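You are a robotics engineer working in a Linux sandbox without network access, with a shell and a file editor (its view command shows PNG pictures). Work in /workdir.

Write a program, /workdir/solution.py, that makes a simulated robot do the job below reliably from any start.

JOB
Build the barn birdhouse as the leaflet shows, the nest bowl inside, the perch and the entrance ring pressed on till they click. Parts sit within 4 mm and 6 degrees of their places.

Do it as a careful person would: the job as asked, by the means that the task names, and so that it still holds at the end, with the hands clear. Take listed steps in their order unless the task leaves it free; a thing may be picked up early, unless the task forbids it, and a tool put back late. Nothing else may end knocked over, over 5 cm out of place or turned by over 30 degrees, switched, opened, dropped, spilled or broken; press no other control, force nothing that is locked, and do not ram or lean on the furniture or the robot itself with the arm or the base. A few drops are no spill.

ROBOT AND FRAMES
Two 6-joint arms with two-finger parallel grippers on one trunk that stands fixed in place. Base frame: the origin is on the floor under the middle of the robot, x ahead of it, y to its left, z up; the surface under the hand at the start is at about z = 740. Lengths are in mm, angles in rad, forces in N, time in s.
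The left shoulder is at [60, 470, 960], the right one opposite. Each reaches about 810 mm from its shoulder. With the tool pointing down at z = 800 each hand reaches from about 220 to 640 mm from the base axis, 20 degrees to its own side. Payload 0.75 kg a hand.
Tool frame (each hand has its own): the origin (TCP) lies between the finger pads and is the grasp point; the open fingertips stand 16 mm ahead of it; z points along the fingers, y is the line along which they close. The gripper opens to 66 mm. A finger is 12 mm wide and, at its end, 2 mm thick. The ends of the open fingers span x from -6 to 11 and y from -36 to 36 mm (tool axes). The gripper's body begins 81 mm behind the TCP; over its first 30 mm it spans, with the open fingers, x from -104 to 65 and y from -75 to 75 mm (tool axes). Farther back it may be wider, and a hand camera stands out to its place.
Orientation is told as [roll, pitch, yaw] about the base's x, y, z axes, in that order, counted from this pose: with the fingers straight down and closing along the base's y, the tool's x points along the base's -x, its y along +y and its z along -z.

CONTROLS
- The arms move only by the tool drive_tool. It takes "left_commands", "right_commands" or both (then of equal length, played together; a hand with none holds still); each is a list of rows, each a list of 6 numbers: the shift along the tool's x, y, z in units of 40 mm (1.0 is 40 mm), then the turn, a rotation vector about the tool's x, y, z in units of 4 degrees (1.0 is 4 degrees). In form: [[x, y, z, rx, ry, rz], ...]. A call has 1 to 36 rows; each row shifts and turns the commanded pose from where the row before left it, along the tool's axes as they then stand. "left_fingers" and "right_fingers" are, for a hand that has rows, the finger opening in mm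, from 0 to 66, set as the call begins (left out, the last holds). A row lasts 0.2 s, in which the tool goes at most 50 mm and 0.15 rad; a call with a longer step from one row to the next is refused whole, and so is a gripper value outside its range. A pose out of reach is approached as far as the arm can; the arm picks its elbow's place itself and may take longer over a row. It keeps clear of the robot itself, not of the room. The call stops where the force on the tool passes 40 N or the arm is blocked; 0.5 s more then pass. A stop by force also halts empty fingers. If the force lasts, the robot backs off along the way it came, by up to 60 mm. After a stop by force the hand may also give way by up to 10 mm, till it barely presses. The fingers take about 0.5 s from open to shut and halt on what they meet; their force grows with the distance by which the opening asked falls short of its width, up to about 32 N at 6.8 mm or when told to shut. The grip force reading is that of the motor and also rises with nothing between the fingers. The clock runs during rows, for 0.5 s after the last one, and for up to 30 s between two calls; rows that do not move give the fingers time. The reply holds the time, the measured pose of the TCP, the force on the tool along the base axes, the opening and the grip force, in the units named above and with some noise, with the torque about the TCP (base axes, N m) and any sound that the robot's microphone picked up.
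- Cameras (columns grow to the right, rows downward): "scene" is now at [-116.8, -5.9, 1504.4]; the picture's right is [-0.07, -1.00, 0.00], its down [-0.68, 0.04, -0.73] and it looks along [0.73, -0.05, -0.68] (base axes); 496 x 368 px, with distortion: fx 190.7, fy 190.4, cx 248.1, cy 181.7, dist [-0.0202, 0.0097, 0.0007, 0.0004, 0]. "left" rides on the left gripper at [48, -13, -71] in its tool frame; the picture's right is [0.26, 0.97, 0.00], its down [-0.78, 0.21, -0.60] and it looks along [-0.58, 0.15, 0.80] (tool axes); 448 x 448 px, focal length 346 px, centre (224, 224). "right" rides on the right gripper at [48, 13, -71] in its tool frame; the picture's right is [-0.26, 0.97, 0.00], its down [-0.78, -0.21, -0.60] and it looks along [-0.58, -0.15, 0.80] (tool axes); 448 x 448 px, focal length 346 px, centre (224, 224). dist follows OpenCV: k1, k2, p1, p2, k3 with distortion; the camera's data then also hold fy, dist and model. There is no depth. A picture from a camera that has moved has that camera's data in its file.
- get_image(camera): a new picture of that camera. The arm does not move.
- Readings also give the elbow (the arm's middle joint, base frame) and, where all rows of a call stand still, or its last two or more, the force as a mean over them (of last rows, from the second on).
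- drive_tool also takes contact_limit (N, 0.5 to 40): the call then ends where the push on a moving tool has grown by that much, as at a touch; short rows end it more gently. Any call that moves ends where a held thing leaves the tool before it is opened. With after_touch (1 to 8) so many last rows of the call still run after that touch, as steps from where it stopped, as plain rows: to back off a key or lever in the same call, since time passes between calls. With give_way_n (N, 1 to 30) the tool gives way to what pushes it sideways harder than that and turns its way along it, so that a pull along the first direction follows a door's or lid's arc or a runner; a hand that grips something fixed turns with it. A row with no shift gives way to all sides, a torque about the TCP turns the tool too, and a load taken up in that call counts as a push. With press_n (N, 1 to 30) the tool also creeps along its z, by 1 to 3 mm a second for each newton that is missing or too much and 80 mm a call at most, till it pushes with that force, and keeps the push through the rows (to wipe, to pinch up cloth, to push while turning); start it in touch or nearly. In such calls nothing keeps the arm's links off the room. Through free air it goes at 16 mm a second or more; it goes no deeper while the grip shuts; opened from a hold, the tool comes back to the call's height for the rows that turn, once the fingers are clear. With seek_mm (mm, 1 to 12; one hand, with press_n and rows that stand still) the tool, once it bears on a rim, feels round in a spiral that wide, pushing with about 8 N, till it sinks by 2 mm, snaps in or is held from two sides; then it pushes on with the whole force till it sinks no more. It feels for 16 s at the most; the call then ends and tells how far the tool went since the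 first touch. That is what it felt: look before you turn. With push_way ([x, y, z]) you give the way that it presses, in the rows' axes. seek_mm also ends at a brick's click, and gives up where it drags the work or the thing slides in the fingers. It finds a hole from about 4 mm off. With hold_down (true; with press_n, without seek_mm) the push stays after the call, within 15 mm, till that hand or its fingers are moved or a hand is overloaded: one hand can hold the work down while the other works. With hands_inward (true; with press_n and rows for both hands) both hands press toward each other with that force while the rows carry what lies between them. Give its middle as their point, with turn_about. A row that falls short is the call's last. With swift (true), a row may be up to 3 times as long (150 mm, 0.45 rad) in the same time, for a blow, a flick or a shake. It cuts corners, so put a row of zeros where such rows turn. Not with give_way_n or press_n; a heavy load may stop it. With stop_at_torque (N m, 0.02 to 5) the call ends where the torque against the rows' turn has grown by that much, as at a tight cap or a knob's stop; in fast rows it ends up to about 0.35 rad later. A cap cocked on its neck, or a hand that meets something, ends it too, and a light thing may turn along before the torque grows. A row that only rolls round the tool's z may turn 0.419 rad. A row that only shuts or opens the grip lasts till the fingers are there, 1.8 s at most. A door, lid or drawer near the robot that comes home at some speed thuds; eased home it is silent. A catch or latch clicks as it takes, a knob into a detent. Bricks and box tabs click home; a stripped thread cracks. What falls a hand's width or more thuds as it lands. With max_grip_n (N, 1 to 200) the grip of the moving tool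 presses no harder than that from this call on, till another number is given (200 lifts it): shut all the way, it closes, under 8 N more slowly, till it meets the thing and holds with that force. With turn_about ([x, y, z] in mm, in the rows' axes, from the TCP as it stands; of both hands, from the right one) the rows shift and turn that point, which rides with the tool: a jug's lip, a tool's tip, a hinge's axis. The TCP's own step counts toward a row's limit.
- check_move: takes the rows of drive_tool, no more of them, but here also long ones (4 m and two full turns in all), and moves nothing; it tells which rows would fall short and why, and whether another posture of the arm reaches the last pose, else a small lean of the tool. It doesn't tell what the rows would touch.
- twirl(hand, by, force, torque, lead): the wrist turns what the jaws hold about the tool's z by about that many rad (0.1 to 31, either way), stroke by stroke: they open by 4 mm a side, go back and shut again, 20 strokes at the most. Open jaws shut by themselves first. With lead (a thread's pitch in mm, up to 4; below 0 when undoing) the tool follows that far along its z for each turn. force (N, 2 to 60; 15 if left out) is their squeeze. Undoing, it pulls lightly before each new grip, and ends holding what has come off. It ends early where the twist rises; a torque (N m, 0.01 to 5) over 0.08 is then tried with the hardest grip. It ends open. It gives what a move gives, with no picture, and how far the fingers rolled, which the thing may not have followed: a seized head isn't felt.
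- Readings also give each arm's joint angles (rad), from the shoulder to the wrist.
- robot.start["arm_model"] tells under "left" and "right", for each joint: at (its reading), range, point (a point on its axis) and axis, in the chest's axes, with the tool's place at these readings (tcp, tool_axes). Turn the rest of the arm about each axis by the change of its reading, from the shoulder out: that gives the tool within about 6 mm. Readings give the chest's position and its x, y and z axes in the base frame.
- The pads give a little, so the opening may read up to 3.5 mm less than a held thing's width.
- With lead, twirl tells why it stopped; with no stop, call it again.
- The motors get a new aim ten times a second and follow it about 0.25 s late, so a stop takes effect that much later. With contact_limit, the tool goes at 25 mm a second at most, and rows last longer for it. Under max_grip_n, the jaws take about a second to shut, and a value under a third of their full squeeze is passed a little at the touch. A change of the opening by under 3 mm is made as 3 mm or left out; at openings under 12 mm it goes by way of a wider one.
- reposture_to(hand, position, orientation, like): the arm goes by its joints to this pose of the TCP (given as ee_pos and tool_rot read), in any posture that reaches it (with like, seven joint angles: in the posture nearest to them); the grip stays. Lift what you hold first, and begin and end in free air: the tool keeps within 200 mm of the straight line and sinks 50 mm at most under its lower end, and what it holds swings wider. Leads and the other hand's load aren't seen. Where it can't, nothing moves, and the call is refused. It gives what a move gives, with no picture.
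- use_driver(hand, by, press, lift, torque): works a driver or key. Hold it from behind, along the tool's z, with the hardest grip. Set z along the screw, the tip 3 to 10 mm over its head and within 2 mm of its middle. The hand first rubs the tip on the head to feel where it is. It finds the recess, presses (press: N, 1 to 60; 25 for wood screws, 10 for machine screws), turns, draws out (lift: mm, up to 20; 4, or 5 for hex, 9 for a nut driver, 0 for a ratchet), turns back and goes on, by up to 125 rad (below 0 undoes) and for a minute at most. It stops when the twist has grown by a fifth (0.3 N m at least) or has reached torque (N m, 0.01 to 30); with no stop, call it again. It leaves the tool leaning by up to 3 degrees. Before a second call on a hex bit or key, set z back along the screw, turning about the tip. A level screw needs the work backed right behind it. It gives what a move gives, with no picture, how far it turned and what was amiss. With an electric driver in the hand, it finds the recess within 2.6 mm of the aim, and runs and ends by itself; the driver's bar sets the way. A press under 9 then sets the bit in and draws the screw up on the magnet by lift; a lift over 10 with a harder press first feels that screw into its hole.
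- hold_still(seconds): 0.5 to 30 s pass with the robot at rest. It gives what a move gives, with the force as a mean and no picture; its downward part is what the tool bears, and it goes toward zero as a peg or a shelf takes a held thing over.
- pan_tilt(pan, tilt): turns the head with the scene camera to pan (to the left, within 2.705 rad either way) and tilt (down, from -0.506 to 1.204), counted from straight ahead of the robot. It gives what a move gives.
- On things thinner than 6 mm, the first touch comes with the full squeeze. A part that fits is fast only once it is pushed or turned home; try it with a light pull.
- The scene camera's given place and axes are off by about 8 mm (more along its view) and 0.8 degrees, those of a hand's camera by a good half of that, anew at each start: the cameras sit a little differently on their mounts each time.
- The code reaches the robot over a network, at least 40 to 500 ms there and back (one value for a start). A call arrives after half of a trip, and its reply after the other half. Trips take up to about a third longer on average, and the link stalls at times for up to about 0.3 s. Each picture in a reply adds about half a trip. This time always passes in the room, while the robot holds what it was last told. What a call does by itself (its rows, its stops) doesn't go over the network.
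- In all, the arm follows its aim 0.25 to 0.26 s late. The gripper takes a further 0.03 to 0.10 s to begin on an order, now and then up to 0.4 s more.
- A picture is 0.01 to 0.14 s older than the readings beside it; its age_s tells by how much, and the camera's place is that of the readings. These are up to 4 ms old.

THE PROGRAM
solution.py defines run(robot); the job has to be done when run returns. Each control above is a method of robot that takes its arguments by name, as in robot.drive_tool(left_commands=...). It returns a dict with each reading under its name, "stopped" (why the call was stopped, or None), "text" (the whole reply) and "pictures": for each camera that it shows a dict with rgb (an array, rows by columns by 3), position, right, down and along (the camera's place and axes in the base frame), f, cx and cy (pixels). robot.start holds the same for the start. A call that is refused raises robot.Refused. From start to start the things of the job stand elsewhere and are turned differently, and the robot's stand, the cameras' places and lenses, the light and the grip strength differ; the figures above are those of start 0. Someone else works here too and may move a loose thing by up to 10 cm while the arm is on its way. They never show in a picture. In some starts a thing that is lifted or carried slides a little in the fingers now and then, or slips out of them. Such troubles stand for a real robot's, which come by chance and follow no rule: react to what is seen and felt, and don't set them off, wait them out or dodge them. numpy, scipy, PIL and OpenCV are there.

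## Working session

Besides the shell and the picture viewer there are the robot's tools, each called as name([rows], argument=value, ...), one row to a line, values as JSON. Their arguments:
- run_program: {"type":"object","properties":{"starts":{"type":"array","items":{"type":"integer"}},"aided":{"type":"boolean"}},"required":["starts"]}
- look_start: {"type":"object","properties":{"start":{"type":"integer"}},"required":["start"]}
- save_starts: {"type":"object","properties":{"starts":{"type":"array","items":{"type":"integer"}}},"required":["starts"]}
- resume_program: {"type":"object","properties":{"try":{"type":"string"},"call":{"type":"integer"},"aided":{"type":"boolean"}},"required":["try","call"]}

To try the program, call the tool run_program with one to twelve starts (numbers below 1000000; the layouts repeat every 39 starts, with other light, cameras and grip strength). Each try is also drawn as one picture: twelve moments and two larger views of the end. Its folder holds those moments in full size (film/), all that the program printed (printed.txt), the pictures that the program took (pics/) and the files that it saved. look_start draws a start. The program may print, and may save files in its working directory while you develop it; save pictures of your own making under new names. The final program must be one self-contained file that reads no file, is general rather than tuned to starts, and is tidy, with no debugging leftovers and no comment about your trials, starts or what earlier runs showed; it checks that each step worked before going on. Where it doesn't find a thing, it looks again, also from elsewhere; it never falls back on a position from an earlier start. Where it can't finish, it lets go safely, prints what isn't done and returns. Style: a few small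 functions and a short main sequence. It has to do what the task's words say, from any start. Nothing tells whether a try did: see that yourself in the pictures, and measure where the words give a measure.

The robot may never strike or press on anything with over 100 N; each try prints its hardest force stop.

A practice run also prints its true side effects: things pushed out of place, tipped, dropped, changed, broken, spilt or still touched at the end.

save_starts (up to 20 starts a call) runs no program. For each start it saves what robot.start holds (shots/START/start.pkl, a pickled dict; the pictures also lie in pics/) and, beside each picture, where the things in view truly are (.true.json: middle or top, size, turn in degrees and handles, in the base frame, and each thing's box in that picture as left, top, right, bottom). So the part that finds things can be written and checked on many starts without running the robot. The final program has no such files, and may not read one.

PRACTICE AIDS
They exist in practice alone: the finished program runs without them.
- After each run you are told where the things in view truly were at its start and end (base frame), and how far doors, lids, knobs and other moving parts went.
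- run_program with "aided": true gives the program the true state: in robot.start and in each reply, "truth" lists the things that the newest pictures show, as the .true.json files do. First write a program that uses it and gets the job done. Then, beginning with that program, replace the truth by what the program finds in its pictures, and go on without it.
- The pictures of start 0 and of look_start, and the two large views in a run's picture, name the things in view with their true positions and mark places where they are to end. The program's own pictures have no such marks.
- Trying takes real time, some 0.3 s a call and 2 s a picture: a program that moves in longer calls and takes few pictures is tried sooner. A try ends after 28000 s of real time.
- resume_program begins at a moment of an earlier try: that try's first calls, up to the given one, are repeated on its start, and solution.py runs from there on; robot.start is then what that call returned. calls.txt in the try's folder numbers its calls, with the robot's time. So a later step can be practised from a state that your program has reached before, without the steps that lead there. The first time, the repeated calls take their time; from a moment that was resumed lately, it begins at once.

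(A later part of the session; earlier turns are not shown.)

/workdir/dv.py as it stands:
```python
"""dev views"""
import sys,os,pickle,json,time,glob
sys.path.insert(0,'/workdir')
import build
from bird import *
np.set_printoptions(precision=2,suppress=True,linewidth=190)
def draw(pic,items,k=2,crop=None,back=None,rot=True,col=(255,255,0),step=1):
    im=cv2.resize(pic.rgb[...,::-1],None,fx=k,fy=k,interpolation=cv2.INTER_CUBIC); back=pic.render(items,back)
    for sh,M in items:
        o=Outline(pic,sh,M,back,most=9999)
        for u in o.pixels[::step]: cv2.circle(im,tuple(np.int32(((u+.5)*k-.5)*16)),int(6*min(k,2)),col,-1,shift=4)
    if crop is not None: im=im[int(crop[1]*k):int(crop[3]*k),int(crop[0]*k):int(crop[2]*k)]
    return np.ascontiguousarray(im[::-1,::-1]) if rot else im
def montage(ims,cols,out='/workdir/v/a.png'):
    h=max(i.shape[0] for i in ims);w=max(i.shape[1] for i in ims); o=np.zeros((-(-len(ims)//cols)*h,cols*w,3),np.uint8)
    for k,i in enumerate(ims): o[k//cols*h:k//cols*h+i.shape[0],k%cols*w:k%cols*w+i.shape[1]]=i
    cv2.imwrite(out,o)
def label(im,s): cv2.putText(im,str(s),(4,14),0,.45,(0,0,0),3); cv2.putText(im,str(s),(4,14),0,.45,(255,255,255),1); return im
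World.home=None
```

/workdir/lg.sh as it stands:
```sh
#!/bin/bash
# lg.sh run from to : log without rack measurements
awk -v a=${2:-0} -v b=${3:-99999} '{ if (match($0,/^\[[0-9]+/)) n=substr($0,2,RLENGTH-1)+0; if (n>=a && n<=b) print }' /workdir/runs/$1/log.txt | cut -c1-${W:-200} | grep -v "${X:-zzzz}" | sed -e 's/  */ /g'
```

View /workdir/runs/044_start316/film.png

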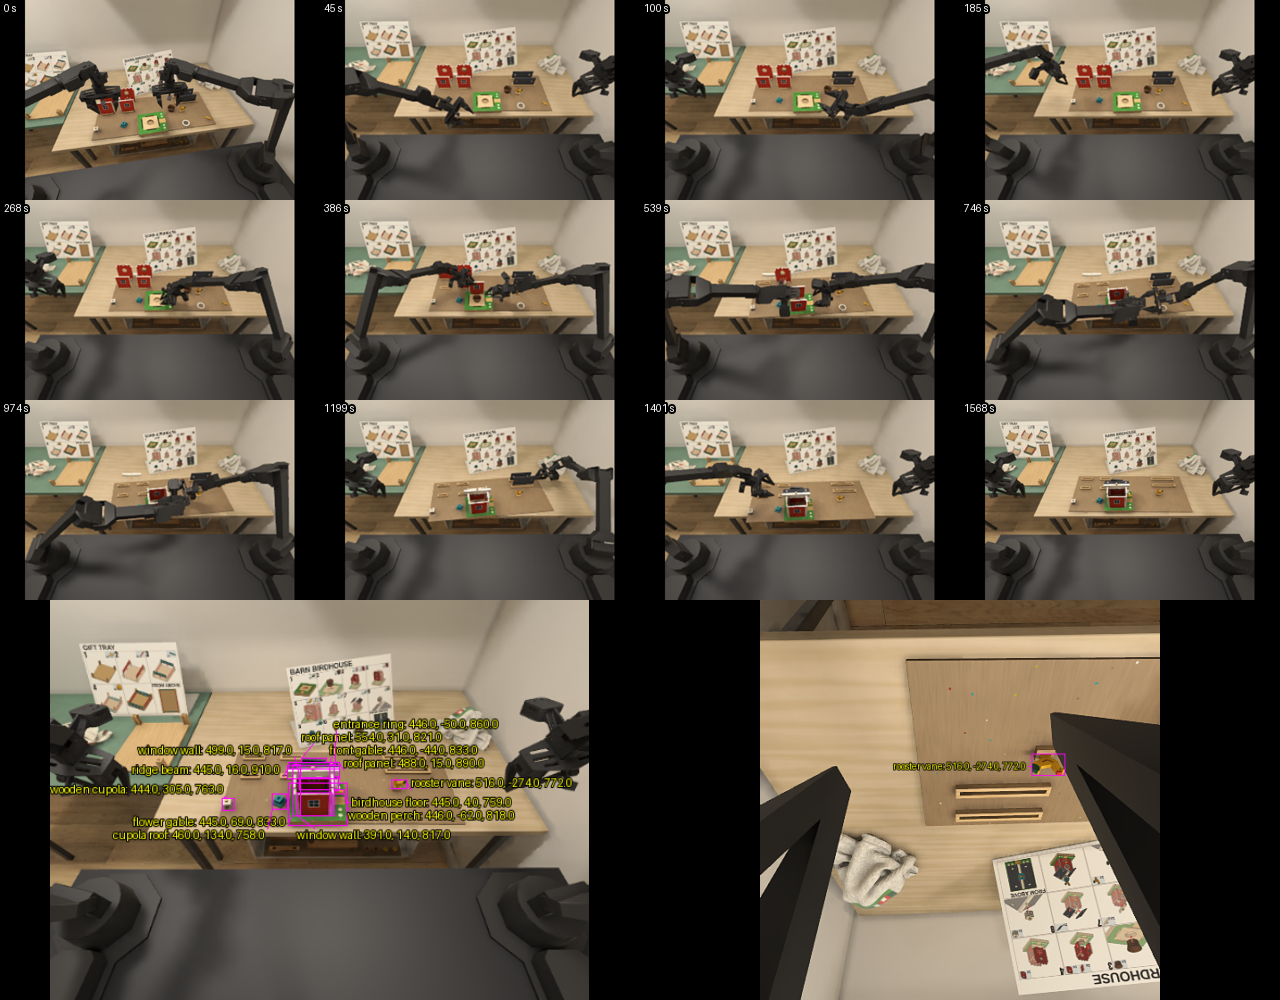

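```bash
cd /workdir && X=zzz ./lg.sh 044_start270 166 340 | grep "far wall" | cut -c1-110 | head -70; python lk.py 044_start270 170 200 263 295 299 302 c=3
```

```text
[166 417s] TROUBLE the far wall is not where it was
[170 424s] spot score far wall 0.42
[173 441s] spot score far wall 0.15
[176 452s] spot score far wall 0.31
[179 467s] spot score far wall 0.15
[181 470s] spot score far wall 0.15
[183 473s] spot score far wall 0.15
[185 475s] spot score far wall 0.15
[188 487s] spot score far wall 0.15
[190 489s] spot score far wall 0.15
[193 500s] spot score far wall 0.15
[195 504s] spot score far wall 0.15
[198 518s] spot score far wall 0.17
[200 522s] spot score far wall 0.56
[200 522s] l spot far wall: [457. 106. 783.] yaw 58 (5.3s)
[200 522s] plan far wall right -0.0 z [ 0.64 -0. -0.77]
[200 522s] raising far wall right -0.7 z [ 0.8 0.24 -0.54]
[220 563s] plan far wall right -0.0 z [ 0.64 -0. -0.77]
[220 563s] raising far wall right -0.7 z [ 0.8 0.24 -0.54]
[234 594s] l far wall: NO q0.10 f0.24 n309 s0.3 d0.7/0.1
[234 594s] plan far wall right -2.6 z [ 0.77 -0. -0.64]
[234 594s] raising far wall right -7.0 z [ 0.48 0.59 -0.65]
[247 621s] l far wall: NO q0.09 f0.20 n315 s0.5 d0.9/0.5
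[247 621s] plan far wall right -1.0 z [ 0.77 -0. -0.64]
[247 621s] raising far wall right -1.8 z [ 0.79 0.29 -0.54]
[260 650s] l far wall: NO q0.09 f0.21 n303 s0.4 d1.0/0.9
[260 650s] plan far wall left 3.5 z [-0.94 0. -0.34]
[263 661s] l far wall: NO q0.13 f0.48 n352 s2.3 d2.4/2.7
[263 661s] TROUBLE the far wall is not where it was
[265 664s] spot score far wall 0.16
[268 677s] spot score far wall 0.15
[271 688s] spot score far wall 0.24
[274 703s] spot score far wall 0.15
[276 706s] spot score far wall 0.15
[278 710s] spot score far wall 0.15
[280 712s] spot score far wall 0.15
[283 723s] spot score far wall 0.17
[285 730s] spot score far wall 0.15
[288 740s] spot score far wall 0.15
[290 743s] spot score far wall 0.15
[293 756s] spot score far wall 0.16
[295 759s] spot score far wall 0.68
[295 759s] l spot far wall: [383. 74. 777.] yaw 92 (6.9s)
[295 759s] plan far wall left 10.4 z [-0.64 0. -0.77]
[297 766s] l far wall: NO q0.23 f0.56 n200 s1.7 d0.2/0.6
[297 766s] TROUBLE the far wall is not where it was
[299 769s] spot score far wall 0.5
[299 769s] l spot far wall: [418. 87. 841.] yaw -73 (9.2s)
[299 769s] plan far wall right -1.6 z [-0.5 0. -0.87]
[299 769s] raising far wall left 10.7 z [ 0.92 -0.16 -0.37]
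[302 784s] l far wall: NO q0.11 f0.33 n262 s2.8 d5.6/0.9
[302 784s] TROUBLE the far wall is not where it was
[304 788s] spot score far wall 0.42
[307 806s] spot score far wall 0.15
[310 818s] spot score far wall 0.28
[313 833s] spot score far wall 0.16
[315 836s] spot score far wall 0.15
[317 840s] spot score far wall 0.15
[319 842s] spot score far wall 0.15
[322 853s] spot score far wall 0.23
[324 860s] spot score far wall 0.15
[327 869s] spot score far wall 0.15
[329 873s] spot score far wall 0.15
[332 886s] spot score far wall 0.16
[334 892s] spot score far wall 0.55
[334 892s] l spot far wall: [382. 72. 774.] yaw 92 (5.2s)
[334 892s] plan far wall left 10.4 z [-0.64 0. -0.77]
[336 900s] l far wall: NO q0.23 f0.61 n193 s2.0 d4.9/1.1
[336 900s] TROUBLE the far wall is not where it was
[338 902s] spot score far wall 0.76
```

View /workdir/v/a.png

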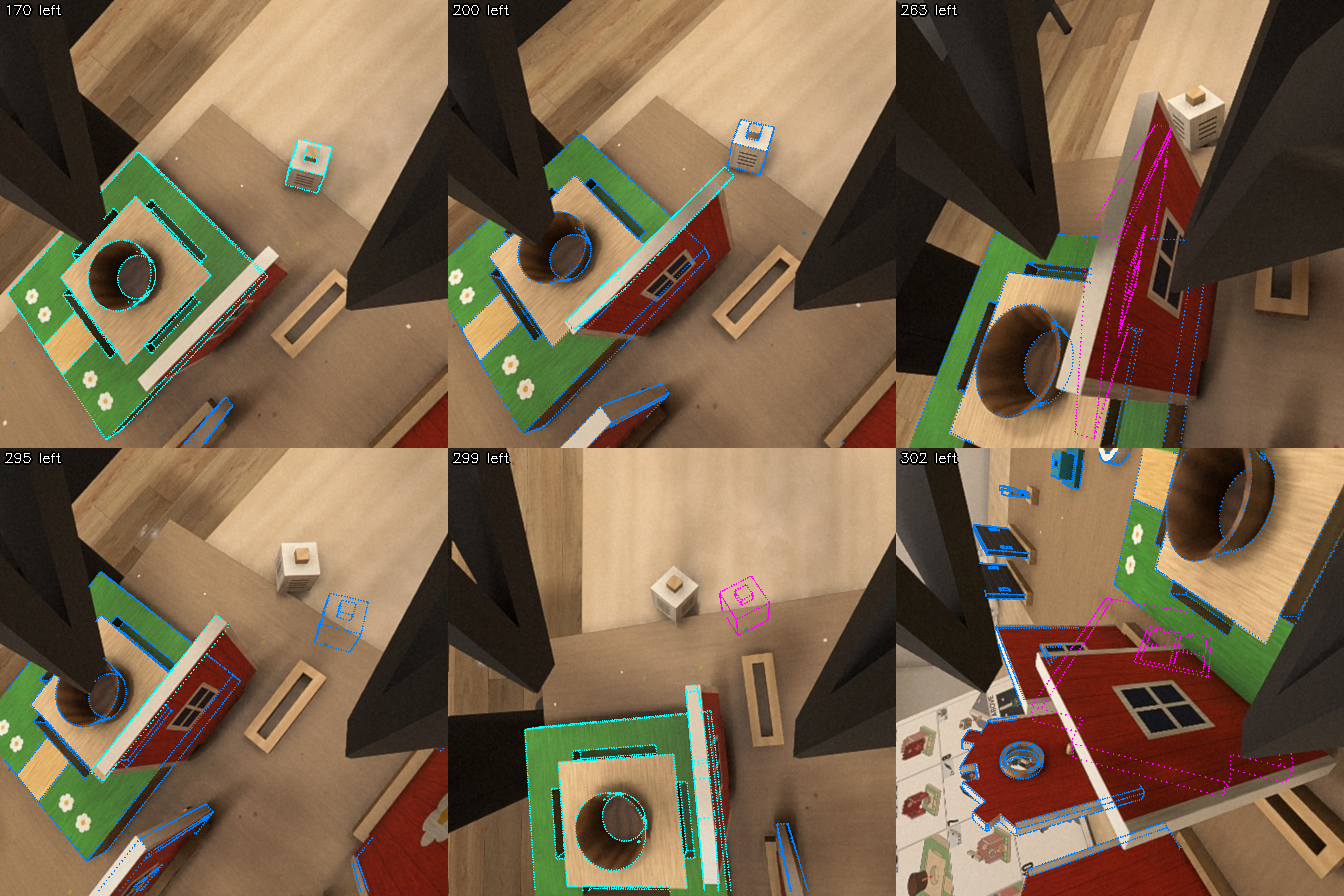

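```bash
cd /workdir && for f in runs/0{29,3[0-9],4[0-9]}_*/log.txt; do if grep -q "left the tool" $f; then r=$(dirname $f); echo "$(basename $r) $(grep -c DROPPED $f) $(grep -A1 'left the tool' $f | grep -o 'row [0-9]*\|TROUBLE.*' | tr '\n' ' ' | cut -c1-110) => $(tail -1 $r/printed.txt | cut -c1-60)"; fi; done; echo; grep -h "in hand" runs/0{3[4-9],4[0-9]}_*/log.txt | python -c "
import sys,re,numpy as np
n=0
for l in sys.stdin:
    v=np.array(l[l.rindex('[')+1:l.rindex(']')].split(),float); n+=1
    if np.abs(v[:3]).max()>4.5 or np.abs(v[3:]).max()>7: print(re.sub(' +',' ',l.strip())[:100])
print(n)" | tail -30; cat dropper.py
```

```text
032_start139 0 row 4 TROUBLE the floor is not where it was  => ALL DONE []
033_start187 0 row 5 TROUBLE the right arm was stopped  => ALL DONE []
033_start190 0 row 5  => FAILED Lost('the first panel is not where it was')
038_start198 3 row 3  => FAILED Trouble('the left arm was stopped')
039_start252 0 row 21 TROUBLE the floor is not where it was  => FAILED Lost('the floor is not where it was')
039_start258 0 row 18 TROUBLE the floor is not where it was  => ALL DONE []
041_start266 0 row 1 TROUBLE the right arm was stopped  => ALL DONE []
044_start270 0 row 7 TROUBLE the far wall is not where it was  => FAILED Lost('the far wall is not where it was')
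044_start316 0 row 8 TROUBLE the second panel is not where it was  => FAILED Trouble('the second panel is out of reach')

[164 382s] in hand near wall 6.8 [-1.39 -0.67 6.37 0.02 -4.17 0.95]
[65 203s] in hand beam 8.8 [ 3.12 0.26 4.91 0.22 -3.59 0.06]
[399 883s] in hand first panel 7.1 [-1.2 -0.69 4.86 -0.18 -0.76 -0.11]
[275 605s] in hand beam 13.1 [ 1.53 0.23 -5.85 1.79 -0.21 0.72]
[547 1222s] in hand second panel 7.0 [-3.04 -0.65 4.58 -0.72 -1.28 -0.97]
[462 955s] in hand beam 13.1 [ 2.49 0.62 9.2 -5. -1.09 2.3 ]
[620 1226s] in hand second panel 7.2 [-14.07 0.97 3.8 -0.33 -2.49 -1.57]
[174 435s] in hand flower gable 7.5 [-11.1 -0.17 10.86 1.09 -1.32 0.17]
[513 995s] in hand cupola 27.4 [2.05 0.29 0.46 2.27 7.12 0.13]
[464 917s] in hand second panel 6.8 [-1.63 -0.93 5.86 -0.14 -0.16 -0.73]
[142 400s] in hand far wall 7.0 [-11.91 0.32 6.33 1.65 -1.14 1.25]
[637 1370s] in hand second panel 7.0 [-11.8 1.2 6.61 -0.97 -0.96 -1.01]
[422 992s] in hand first panel 7.0 [-4.71 1.42 2.02 -3.67 1.72 -3.14]
[604 1362s] in hand second panel 7.0 [-5.4 3.58 -1.99 0.46 0.16 0.49]
[163 379s] in hand near wall 6.8 [-0.53 -0.17 4.94 0.73 -1.17 0.94]
983
import sys; sys.path.insert(0,'/workdir')
from devrun import *
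def run(robot):
    dropping(robot,[['far wall','flower gable','first panel','cupola'],['near wall','front gable','second panel','hat'],['bowl','first panel','vane'],['first panel','second panel','hat','vane','cupola'],['flower gable','front gable','vane']])
    whole(robot)
```

```bash
cd /workdir && X=zzz ./lg.sh 041_start291 901 944 | grep "vane\|set" | cut -c1-110; python lk.py 041_start291 905 909 927 932 936 938 c=3
```

```text
[901 2076s] TROUBLE the vane does not go in
[905 2095s] r vane: ok q0.50 f0.52 n164 s0.5 d0.2/0.5
[907 2100s] settle 1 [-1.06 1.22 -0.47 0.36 0.44 -0.08] -0.2
[909 2103s] r vane: ok q0.42 f0.51 n164 s3.9 d6.0/9.6
[912 2112s] settle 1 [ 1.47 1.35 1.29 0.06 -0.15 -0.23] -4.3
[913 2114s] settle 1 [ 0.73 0.24 0.41 0.37 0.12 -0.07] -3.8
[919 2136s] l vane: NO q0.06 f0.01 n184 s0.4 d0.4/0.7
[920 2136s] r vane: NO q0.07 f0.02 n48 s1.7 d2.9/1.1
[920 2136s] TROUBLE the vane is not where it was
[925 2150s] spot score vane 0.15
[927 2159s] spot score vane 0.53
[927 2159s] r spot vane: [ 448. -320. 756.] yaw 74 (8.0s)
[927 2159s] plan vane right -16.2 z [-0. -0.5 -0.87]
[927 2159s] raising vane right 2.8 z [ 0.04 0.01 -1. ]
[929 2173s] r vane: ok q0.36 f0.57 n161 s2.7 d3.9/1.1
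[931 2176s] r vane: ok q0.32 f0.52 n154 s0.7 d0.3/0.1
[933 2180s] settle 1 [-0.09 -0.19 -0.32 -0.13 -0.14 0.23] 1.5
[934 2182s] gripped vane 10.9 [ 0.77 0.08 0.27 0.1 0.41 -0.11]
[936 2185s] r vane: NO q0.27 f0.34 n44 s2.1 d1.5/7.7 x1
[936 2185s] TROUBLE the vane is not where it was
[939 2191s] settle 1 [ 0.18 0.25 -0.53 0.21 -0.2 -0.15] 3.0
[944 2202s] spot score vane 0.53
[944 2202s] r spot vane: [ 449. -321. 756.] yaw 74 (8.9s)
[944 2202s] plan vane right -16.2 z [-0. -0.5 -0.87]
[944 2202s] raising vane right 3.1 z [ 0.05 0.01 -1. ]Traceback (most recent call last):
  File "/workdir/lk.py", line 26, in <module>
    plain=a.endswith('!'); a=a.rstrip('!'); n,_,c=a.partition('@'); r=load(run,n)
                                                                      ~~~~^^^^^^^
  File "/workdir/lk.py", line 4, in load
    f=glob.glob(f'/workdir/runs/{run}/look_{int(n):04d}.pkl')[0]; r=pickle.load(open(f,'rb'))
      ~~~~~~~~~~~~~~~~~~~~~~~~~~~~~~~~~~~~~~~~~~~~~~~~~~~~~~~^^^
IndexError: list index out of range
```

View /workdir/v/a.png

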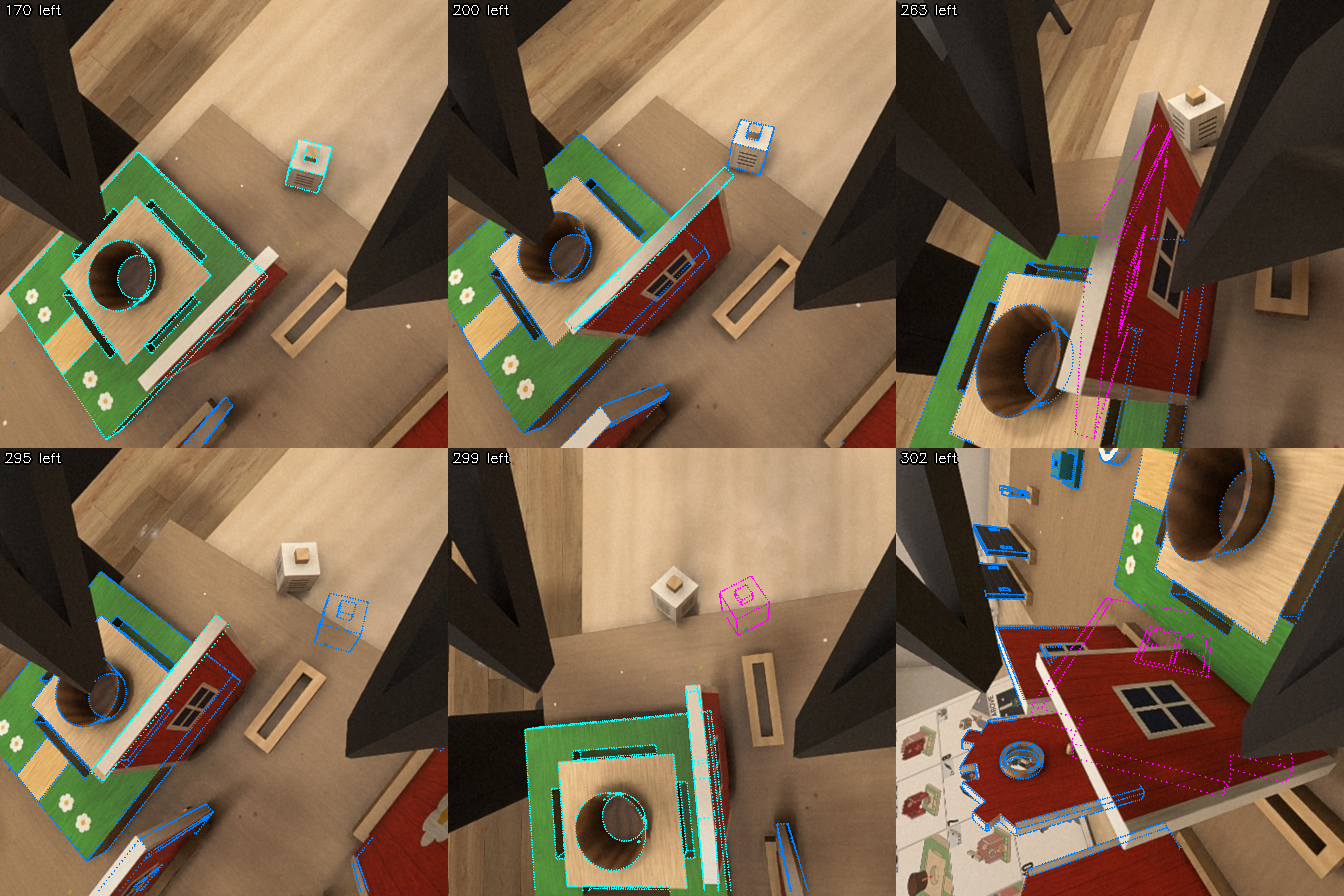

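```bash
cd /workdir && cat src/s3_vision.py | sed -n 20,200p; cat lk.py
```

```text
    "shade": ((4.42, -.05, -.41), (.4, .3, .14)),
    "black": ((4.15, .05, -.07), (.38, .06, .08)),
}
PAINT = {name: i for i, name in enumerate(PAINTS)}
MEAN, SPREAD = np.array(list(PAINTS.values()), np.float32).transpose(1, 0, 2)
PLAIN = np.array([PAINT[paint] for paint in "any board table white green teal yellow navy lining".split()]
                 + [PAINT[paint] + .5 for paint in "wood red teal yellow brown black".split()])
SIDELONG = np.float32([-.6, .08, -.09])


def expected(paint):
    """A paint's colour. The paint number's fraction grows as its face turns away from the light."""
    whole = np.asarray(paint).astype(int)
    return MEAN[whole] + SIDELONG * np.float32(2 * (paint - whole))[..., None]


def likeness(tint, paint):
    return np.exp(-.25 * (((tint - expected(paint)) / SPREAD[np.asarray(paint).astype(int)]) ** 2).sum(-1))


class Picture:
    """A camera's picture with its lens and the colour features."""

    def __init__(self, data, cast):
        self.rgb = data["rgb"]
        self.size = np.array(self.rgb.shape[1::-1])
        self.focal, self.centre = data["f"], np.array([data["cx"], data["cy"]]) - .5
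        axes = np.c_[data["right"], data["down"], data["along"]]
        self.told = pose(Rotation.from_matrix(axes).as_matrix(), data["position"])
        self.light = ((self.rgb / 255) ** 2.2).astype(np.float32)
        red, green, blue = cv2.split(cv2.GaussianBlur(self.rgb.astype(np.float32), (0, 0), .7) + 8)
        self.tint = np.log(np.dstack([(red + green + blue) / 3, red / green, blue / green])) - np.float32(cast)

    def classes(self):
        """The likeliest paint of each pixel."""
        odds = [likeness(self.tint, paint) ** 2 / SPREAD[int(paint)].prod() for paint in PLAIN]
        return PLAIN.astype(int)[np.argmax(odds, 0)]

    def project(self, points):
        return points[..., :2] / np.maximum(points[..., 2:], 3) * self.focal + self.centre

    def rays(self, pixels):
        flat = (np.asarray(pixels, float) - self.centre) / self.focal
        return np.concatenate([flat, np.ones_like(flat[..., :1])], -1)

    def inside(self, pixels, margin):
        return ((pixels > margin) & (pixels < self.size - 1 - margin)).all(-1)

    def render(self, items, onto=None):
        """Nearness (1 / depth) and paint of each pixel for shapes posed in the camera's frame."""
        near, paints = np.zeros((2, *self.size[::-1]), np.float32) if onto is None else np.array(onto)
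        for shape, frame in items:
            for loops, paint in shape.faces:
                loops = [carry(frame, loop) for loop in loops]
                depths, pixels = loops[0][:, 2], [self.project(loop) for loop in loops]
                low = np.maximum(np.floor(pixels[0].min(0)), 0).astype(int)
                high = np.minimum(np.ceil(pixels[0].max(0)) + 1, self.size).astype(int)
                if depths.max() < 5 or (high <= low).any():
                    continue
                moment = loops[0].T @ np.roll(loops[0], -1, 0)
                normal = (moment - moment.T)[[1, 2, 0], [2, 0, 1]]
                normal /= normal @ loops[0][0] + 1e-9
                dim = np.clip(1.001 + unit(normal) @ self.told[2, :3], 0, 1.3) / 2
                mask = np.zeros((high - low)[::-1], np.uint8)
                cv2.fillPoly(mask, [np.int32((loop - low) * 16) for loop in pixels], 1, shift=4)
                u, v = [(np.arange(low[k], high[k]) - self.centre[k]) * normal[k] / self.focal for k in (0, 1)]
                value = np.clip(u + v[:, None] + normal[2], 1 / depths.max(), 1 / max(depths.min(), 5))
                window = np.s_[low[1]:high[1], low[0]:high[0]]
                front = (mask > 0) & (value > near[window])
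                near[window][front], paints[window][front] = value[front], PAINT[paint] + dim
        return near, paints


def sample(image, pixels, way=cv2.INTER_LINEAR):
    pixels = pixels.astype(np.float32)
    return cv2.remap(image, pixels[..., 0], pixels[..., 1], way, borderMode=cv2.BORDER_REPLICATE)


class Outline:
    """The visible edges of a posed shape, and how well the picture bears them out nearby."""

    def __init__(self, picture, shape, frame, backdrop, most=360):
        near, paints = picture.render([(shape, frame)], backdrop)
        self.shown, self.paints = near > backdrop[0], paints
        points, along, facing = shape.edges.transpose(1, 0, 2)
        seen = carry(frame, points)
        pixels = picture.project(seen)
        tangent = picture.project(carry(frame, points + along * .1)) - pixels
        farthest = sample(cv2.erode(near, np.ones((3, 3))), pixels[None], cv2.INTER_NEAREST)[0]
        keep = (seen[:, 2] > 20) & picture.inside(pixels, 4) & (farthest * (seen[:, 2] - .7) < 1)
        keep &= np.abs((facing @ frame[:3, :3].T * unit(seen)).sum(1)) < .12
        keep &= norm(tangent, axis=1) * seen[:, 2] > .025 * picture.focal
        keep = np.flatnonzero(keep)
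        keep = keep[::1 + len(keep) // most]
        self.picture, self.count = picture, len(keep)
        self.points, self.pixels, self.depth = points[keep], pixels[keep], seen[keep, 2]
        self.normal = unit(tangent[keep])[:, ::-1] * [-1, 1]
        if self.count:
            sides = self.pixels[:, None] + self.normal[:, None] * np.array([[-2.2], [2.2]])
            self.sides = sample(paints, sides, cv2.INTER_NEAREST)
            self.unlike = np.abs(self.sides[:, 0] - self.sides[:, 1]) > .2
        across = (np.c_[self.normal, -(self.normal * picture.rays(self.pixels)[:, :2]).sum(1)]
                  * picture.focal / self.depth[:, None]) @ frame[:3, :3]
        self.slope = np.c_[across, np.cross(self.points, across)]

    def scan(self, reach):
        """Scores half-pixel steps across every edge sample."""
        self.steps = np.arange(-reach - 2.5, reach + 2.51, .5)
        line = self.pixels[:, None] + self.normal[:, None] * self.steps[:, None]
        aside = self.normal[:, None, ::-1] * [1, -1]
        light = sum(sample(self.picture.light, line + k * aside, cv2.INTER_CUBIC) for k in (-1, 0, 1)) / 3
        tint = sample(self.picture.tint, line)
        self.steps = self.steps[5:-5]
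        self.rise = norm(light[:, 6:-4] - light[:, 4:-6], axis=2)
        contrast = self.rise / (norm(light[:, 5:-5], axis=2) + .03)
        left, right = self.sides[:, :1], self.sides[:, 1:]
        before, after = tint[:, :-10], tint[:, 10:]
        fits = (likeness(before, left) + .1) * (likeness(after, right) + .1)
        swapped = likeness(before, right) * likeness(after, left)
        self.score = np.tanh(contrast / .12) ** 2 * fits ** .5 * fits / (fits + swapped * self.unlike[:, None])
        peak = np.zeros_like(self.rise, bool)
        peak[:, 1:-1] = (self.rise[:, 1:-1] >= self.rise[:, 2:]) & (self.rise[:, 1:-1] > self.rise[:, :-2])
        self.score *= peak

    def support(self, offsets, blur):
        """Mean score of each row of pixel offsets, forgiving errors of about blur pixels."""
        soft = self.score.copy()
        for k in range(1, min(int(5 * blur), len(self.steps) - 1) + 1):
            fade = np.exp(-.5 * (k / 2 / blur) ** 2)
            soft[:, k:] = np.maximum(soft[:, k:], self.score[:, :-k] * fade)
            soft[:, :-k] = np.maximum(soft[:, :-k], self.score[:, k:] * fade)
        index = np.clip(np.rint((offsets - self.steps[0]) * 2).astype(int), 0, len(self.steps) - 1)
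        return soft[np.arange(self.count), index].mean(-1)

    def nearest(self, offsets, blur):
        """Offset and score of the best edge near the expected offset of every sample."""
        rows = np.arange(self.count)
        weighed = self.score * np.exp(-.5 * ((self.steps - offsets[:, None]) / blur) ** 2)
        best = np.clip(weighed.argmax(1), 1, len(self.steps) - 2)
        a, b, c = [self.rise[rows, best + k] for k in (-1, 0, 1)]
        fine = np.clip(.25 * (a - c) / np.minimum(a - 2 * b + c, -1e-9), -.25, .25)
        return self.steps[best] + fine, self.score[rows, best]


def search(outline, mean, cover, rng):
    """The likeliest small motion of the shape, by sampling ever more narrowly."""
    centre, width, penalty = mean, cover * 1.3, inv(cover) * .6 / min(outline.count, 120)
    for _ in range(6):
        draws = rng.multivariate_normal(centre, width, 700, method="eigh")
        blur = np.sqrt(np.mean(((outline.slope @ width) * outline.slope).sum(1)))
        value = outline.support(draws @ outline.slope.T, np.clip(blur * .35, .7, 4))
        value -= (((draws - mean) @ penalty) * (draws - mean)).sum(1) * .25
        best = draws[np.argsort(-value)[:25]]
        centre, width = best[:12].mean(0), np.cov(best.T) * .9 + width * .08
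        if blur < 1.5:
            break
    return centre


def polish(outline, twist, mean, cover):
    """Least squares on the nearest edges. Gives the motion and the picture's share of the equations."""
    error = np.hypot(.35, .17 * outline.picture.focal / outline.depth)
    for blur in (2, 1.5, 1, 1):
        found, score = outline.nearest(outline.slope @ twist, blur)
        miss = (found - outline.slope @ twist) / (error * blur * 1.2)
        weight = np.minimum(score * 2, 1) / (1 + miss ** 2) ** 2
        scaled = outline.slope.T * weight / error ** 2 / max(1, weight.sum() / 40)
        matrix, vector = scaled @ outline.slope, scaled @ found
        twist = np.linalg.solve(matrix + inv(cover), vector + inv(cover) @ mean)
    return twist, matrix, vector, score * np.exp(-.25 * miss ** 2)


def backing(outline, scores):
    """How well the edge samples are borne out, above all those that fix the shape along its least certain axis."""
    contrast = norm(np.diff(expected(outline.sides), axis=1)[:, 0] / [.7, .4, .4], axis=1)
    telling = np.clip(contrast ** 2, .15, 1)
    fixing = (outline.slope[:, :3].T * outline.depth / outline.picture.focal) ** 2 * telling
    mean = scores @ telling / telling.sum()
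    return .25 * mean + .75 * ((fixing @ scores + mean) / (fixing.sum(1) + 1)).min()

"""lk.py run n[@name or @x0,y0,x1,y1] ... : overlays"""
from dv import *
def load(run,n):
    f=glob.glob(f'/workdir/runs/{run}/look_{int(n):04d}.pkl')[0]; r=pickle.load(open(f,'rb'))
    e=Eyes.__new__(Eyes); e.picture=Picture(r['data'],r['cast']); e.eye=r['camera']+' eye'; e.world=r['after']; e.cast={r['camera']:r['cast']}; r['eyes']=e
    return r
def show(r,k=1,name=None,crop=None,plain=False,which='after',size=440):
    e=r['eyes']; e.world=w=r[which]; pic=e.picture
    if name:
        M=[f[1] for f in r['fits'] if f[0]==name]; M=M[-1] if M else w.pose(name,e.eye)
        u=pic.project(carry(M,HULLS[name])).clip(0,448); c=(u.min(0)+u.max(0))/2; h=min(224,max((u.max(0)-u.min(0)).max()/2+10,20)); c=c.clip(h,448-h); crop=(*(c-h),*(c+h))
    if crop is not None: k=size/max(crop[2]-crop[0],crop[3]-crop[1])
    im=cv2.resize(pic.rgb[...,::-1],None,fx=k,fy=k,interpolation=cv2.INTER_CUBIC)
    fits={f[0]:f for f in r['fits']}
    for n in [] if plain else w.known():
        if n=='board': continue
        M=fits[n][1] if n in fits else w.pose(n,e.eye); col=(255,255,0) if n in fits and fits[n][2] else (255,0,255) if n in fits else (255,128,0)
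        for u in Outline(pic,SHAPES[n],M,e.backdrop(n),most=9999).pixels: cv2.circle(im,tuple(np.int32(((u+.5)*k-.5)*16)),int(5*min(k,2.5)),col,-1,shift=4)
    if crop is not None: im=im[int(crop[1]*k):int(crop[3]*k),int(crop[0]*k):int(crop[2]*k)]
    return label(np.ascontiguousarray(im if r['camera']=='scene' else im[::-1,::-1]),f"{r['n']} {r['camera']}")
if __name__=='__main__':
    run=sys.argv[1]; ims=[]; cols=3
    for a in sys.argv[2:]:
        if '_start' in a: run=a; continue
        if a.startswith('c='): cols=int(a[2:]); continue
        plain=a.endswith('!'); a=a.rstrip('!'); n,_,c=a.partition('@'); r=load(run,n)
        ims.append(show(r,plain=plain,name=c.replace('_',' ') if c and ',' not in c else None,crop=[float(v) for v in c.split(',')] if ',' in c else None))
    montage(ims,min(cols,len(ims)))
```

```bash
cd /workdir && python lk.py 041_start291 909 931 936 c=3; sed -n 200,240p src/s3_vision.py
```

```text
class Fit:
    """A shape's pose in the camera's frame, refined on the picture from an uncertain guess."""

    def __init__(self, picture, shape, guess, cover, backdrop, start=np.zeros(6)):
        self.frame, self.quality, self.count, self.surprise, self.fill = guess @ to_pose(start), 0, 0, 0, 0
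        rng, width = np.random.default_rng(0), cover / (8 if start.any() else 1)
        for turn in range(3):
            outline = Outline(picture, shape, self.frame, backdrop)
            self.count = outline.count
            if outline.count < 8:
                return
            doubt = np.sqrt(((outline.slope @ width) * outline.slope).sum(1))
            outline.scan(int(np.clip(np.percentile(doubt, 90) * 3 + 3, 4, 40)))
            mean = to_twist(inv(self.frame) @ guess)
            twist = search(outline, np.zeros(6), width, rng) if doubt.mean() > .8 else np.zeros(6)
            twist, self.matrix, vector, scores = polish(outline, twist, mean, cover)
            self.vector = vector - self.matrix @ twist
            self.frame = self.frame @ to_pose(twist)
            moved = np.abs(outline.slope @ twist).mean()
            width = inv(inv(cover) + self.matrix / (1 + moved ** 2 * 4))
            if moved < .7:
                break
        self.fill = likeness(picture.tint[outline.shown], outline.paints[outline.shown]).sum() / (outline.shown.sum() + 1)
        self.quality = backing(outline, scores) + .15 * self.fill
        offset = to_twist(inv(guess) @ self.frame)
        self.surprise = np.sqrt(offset @ inv(cover) @ offset)
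```

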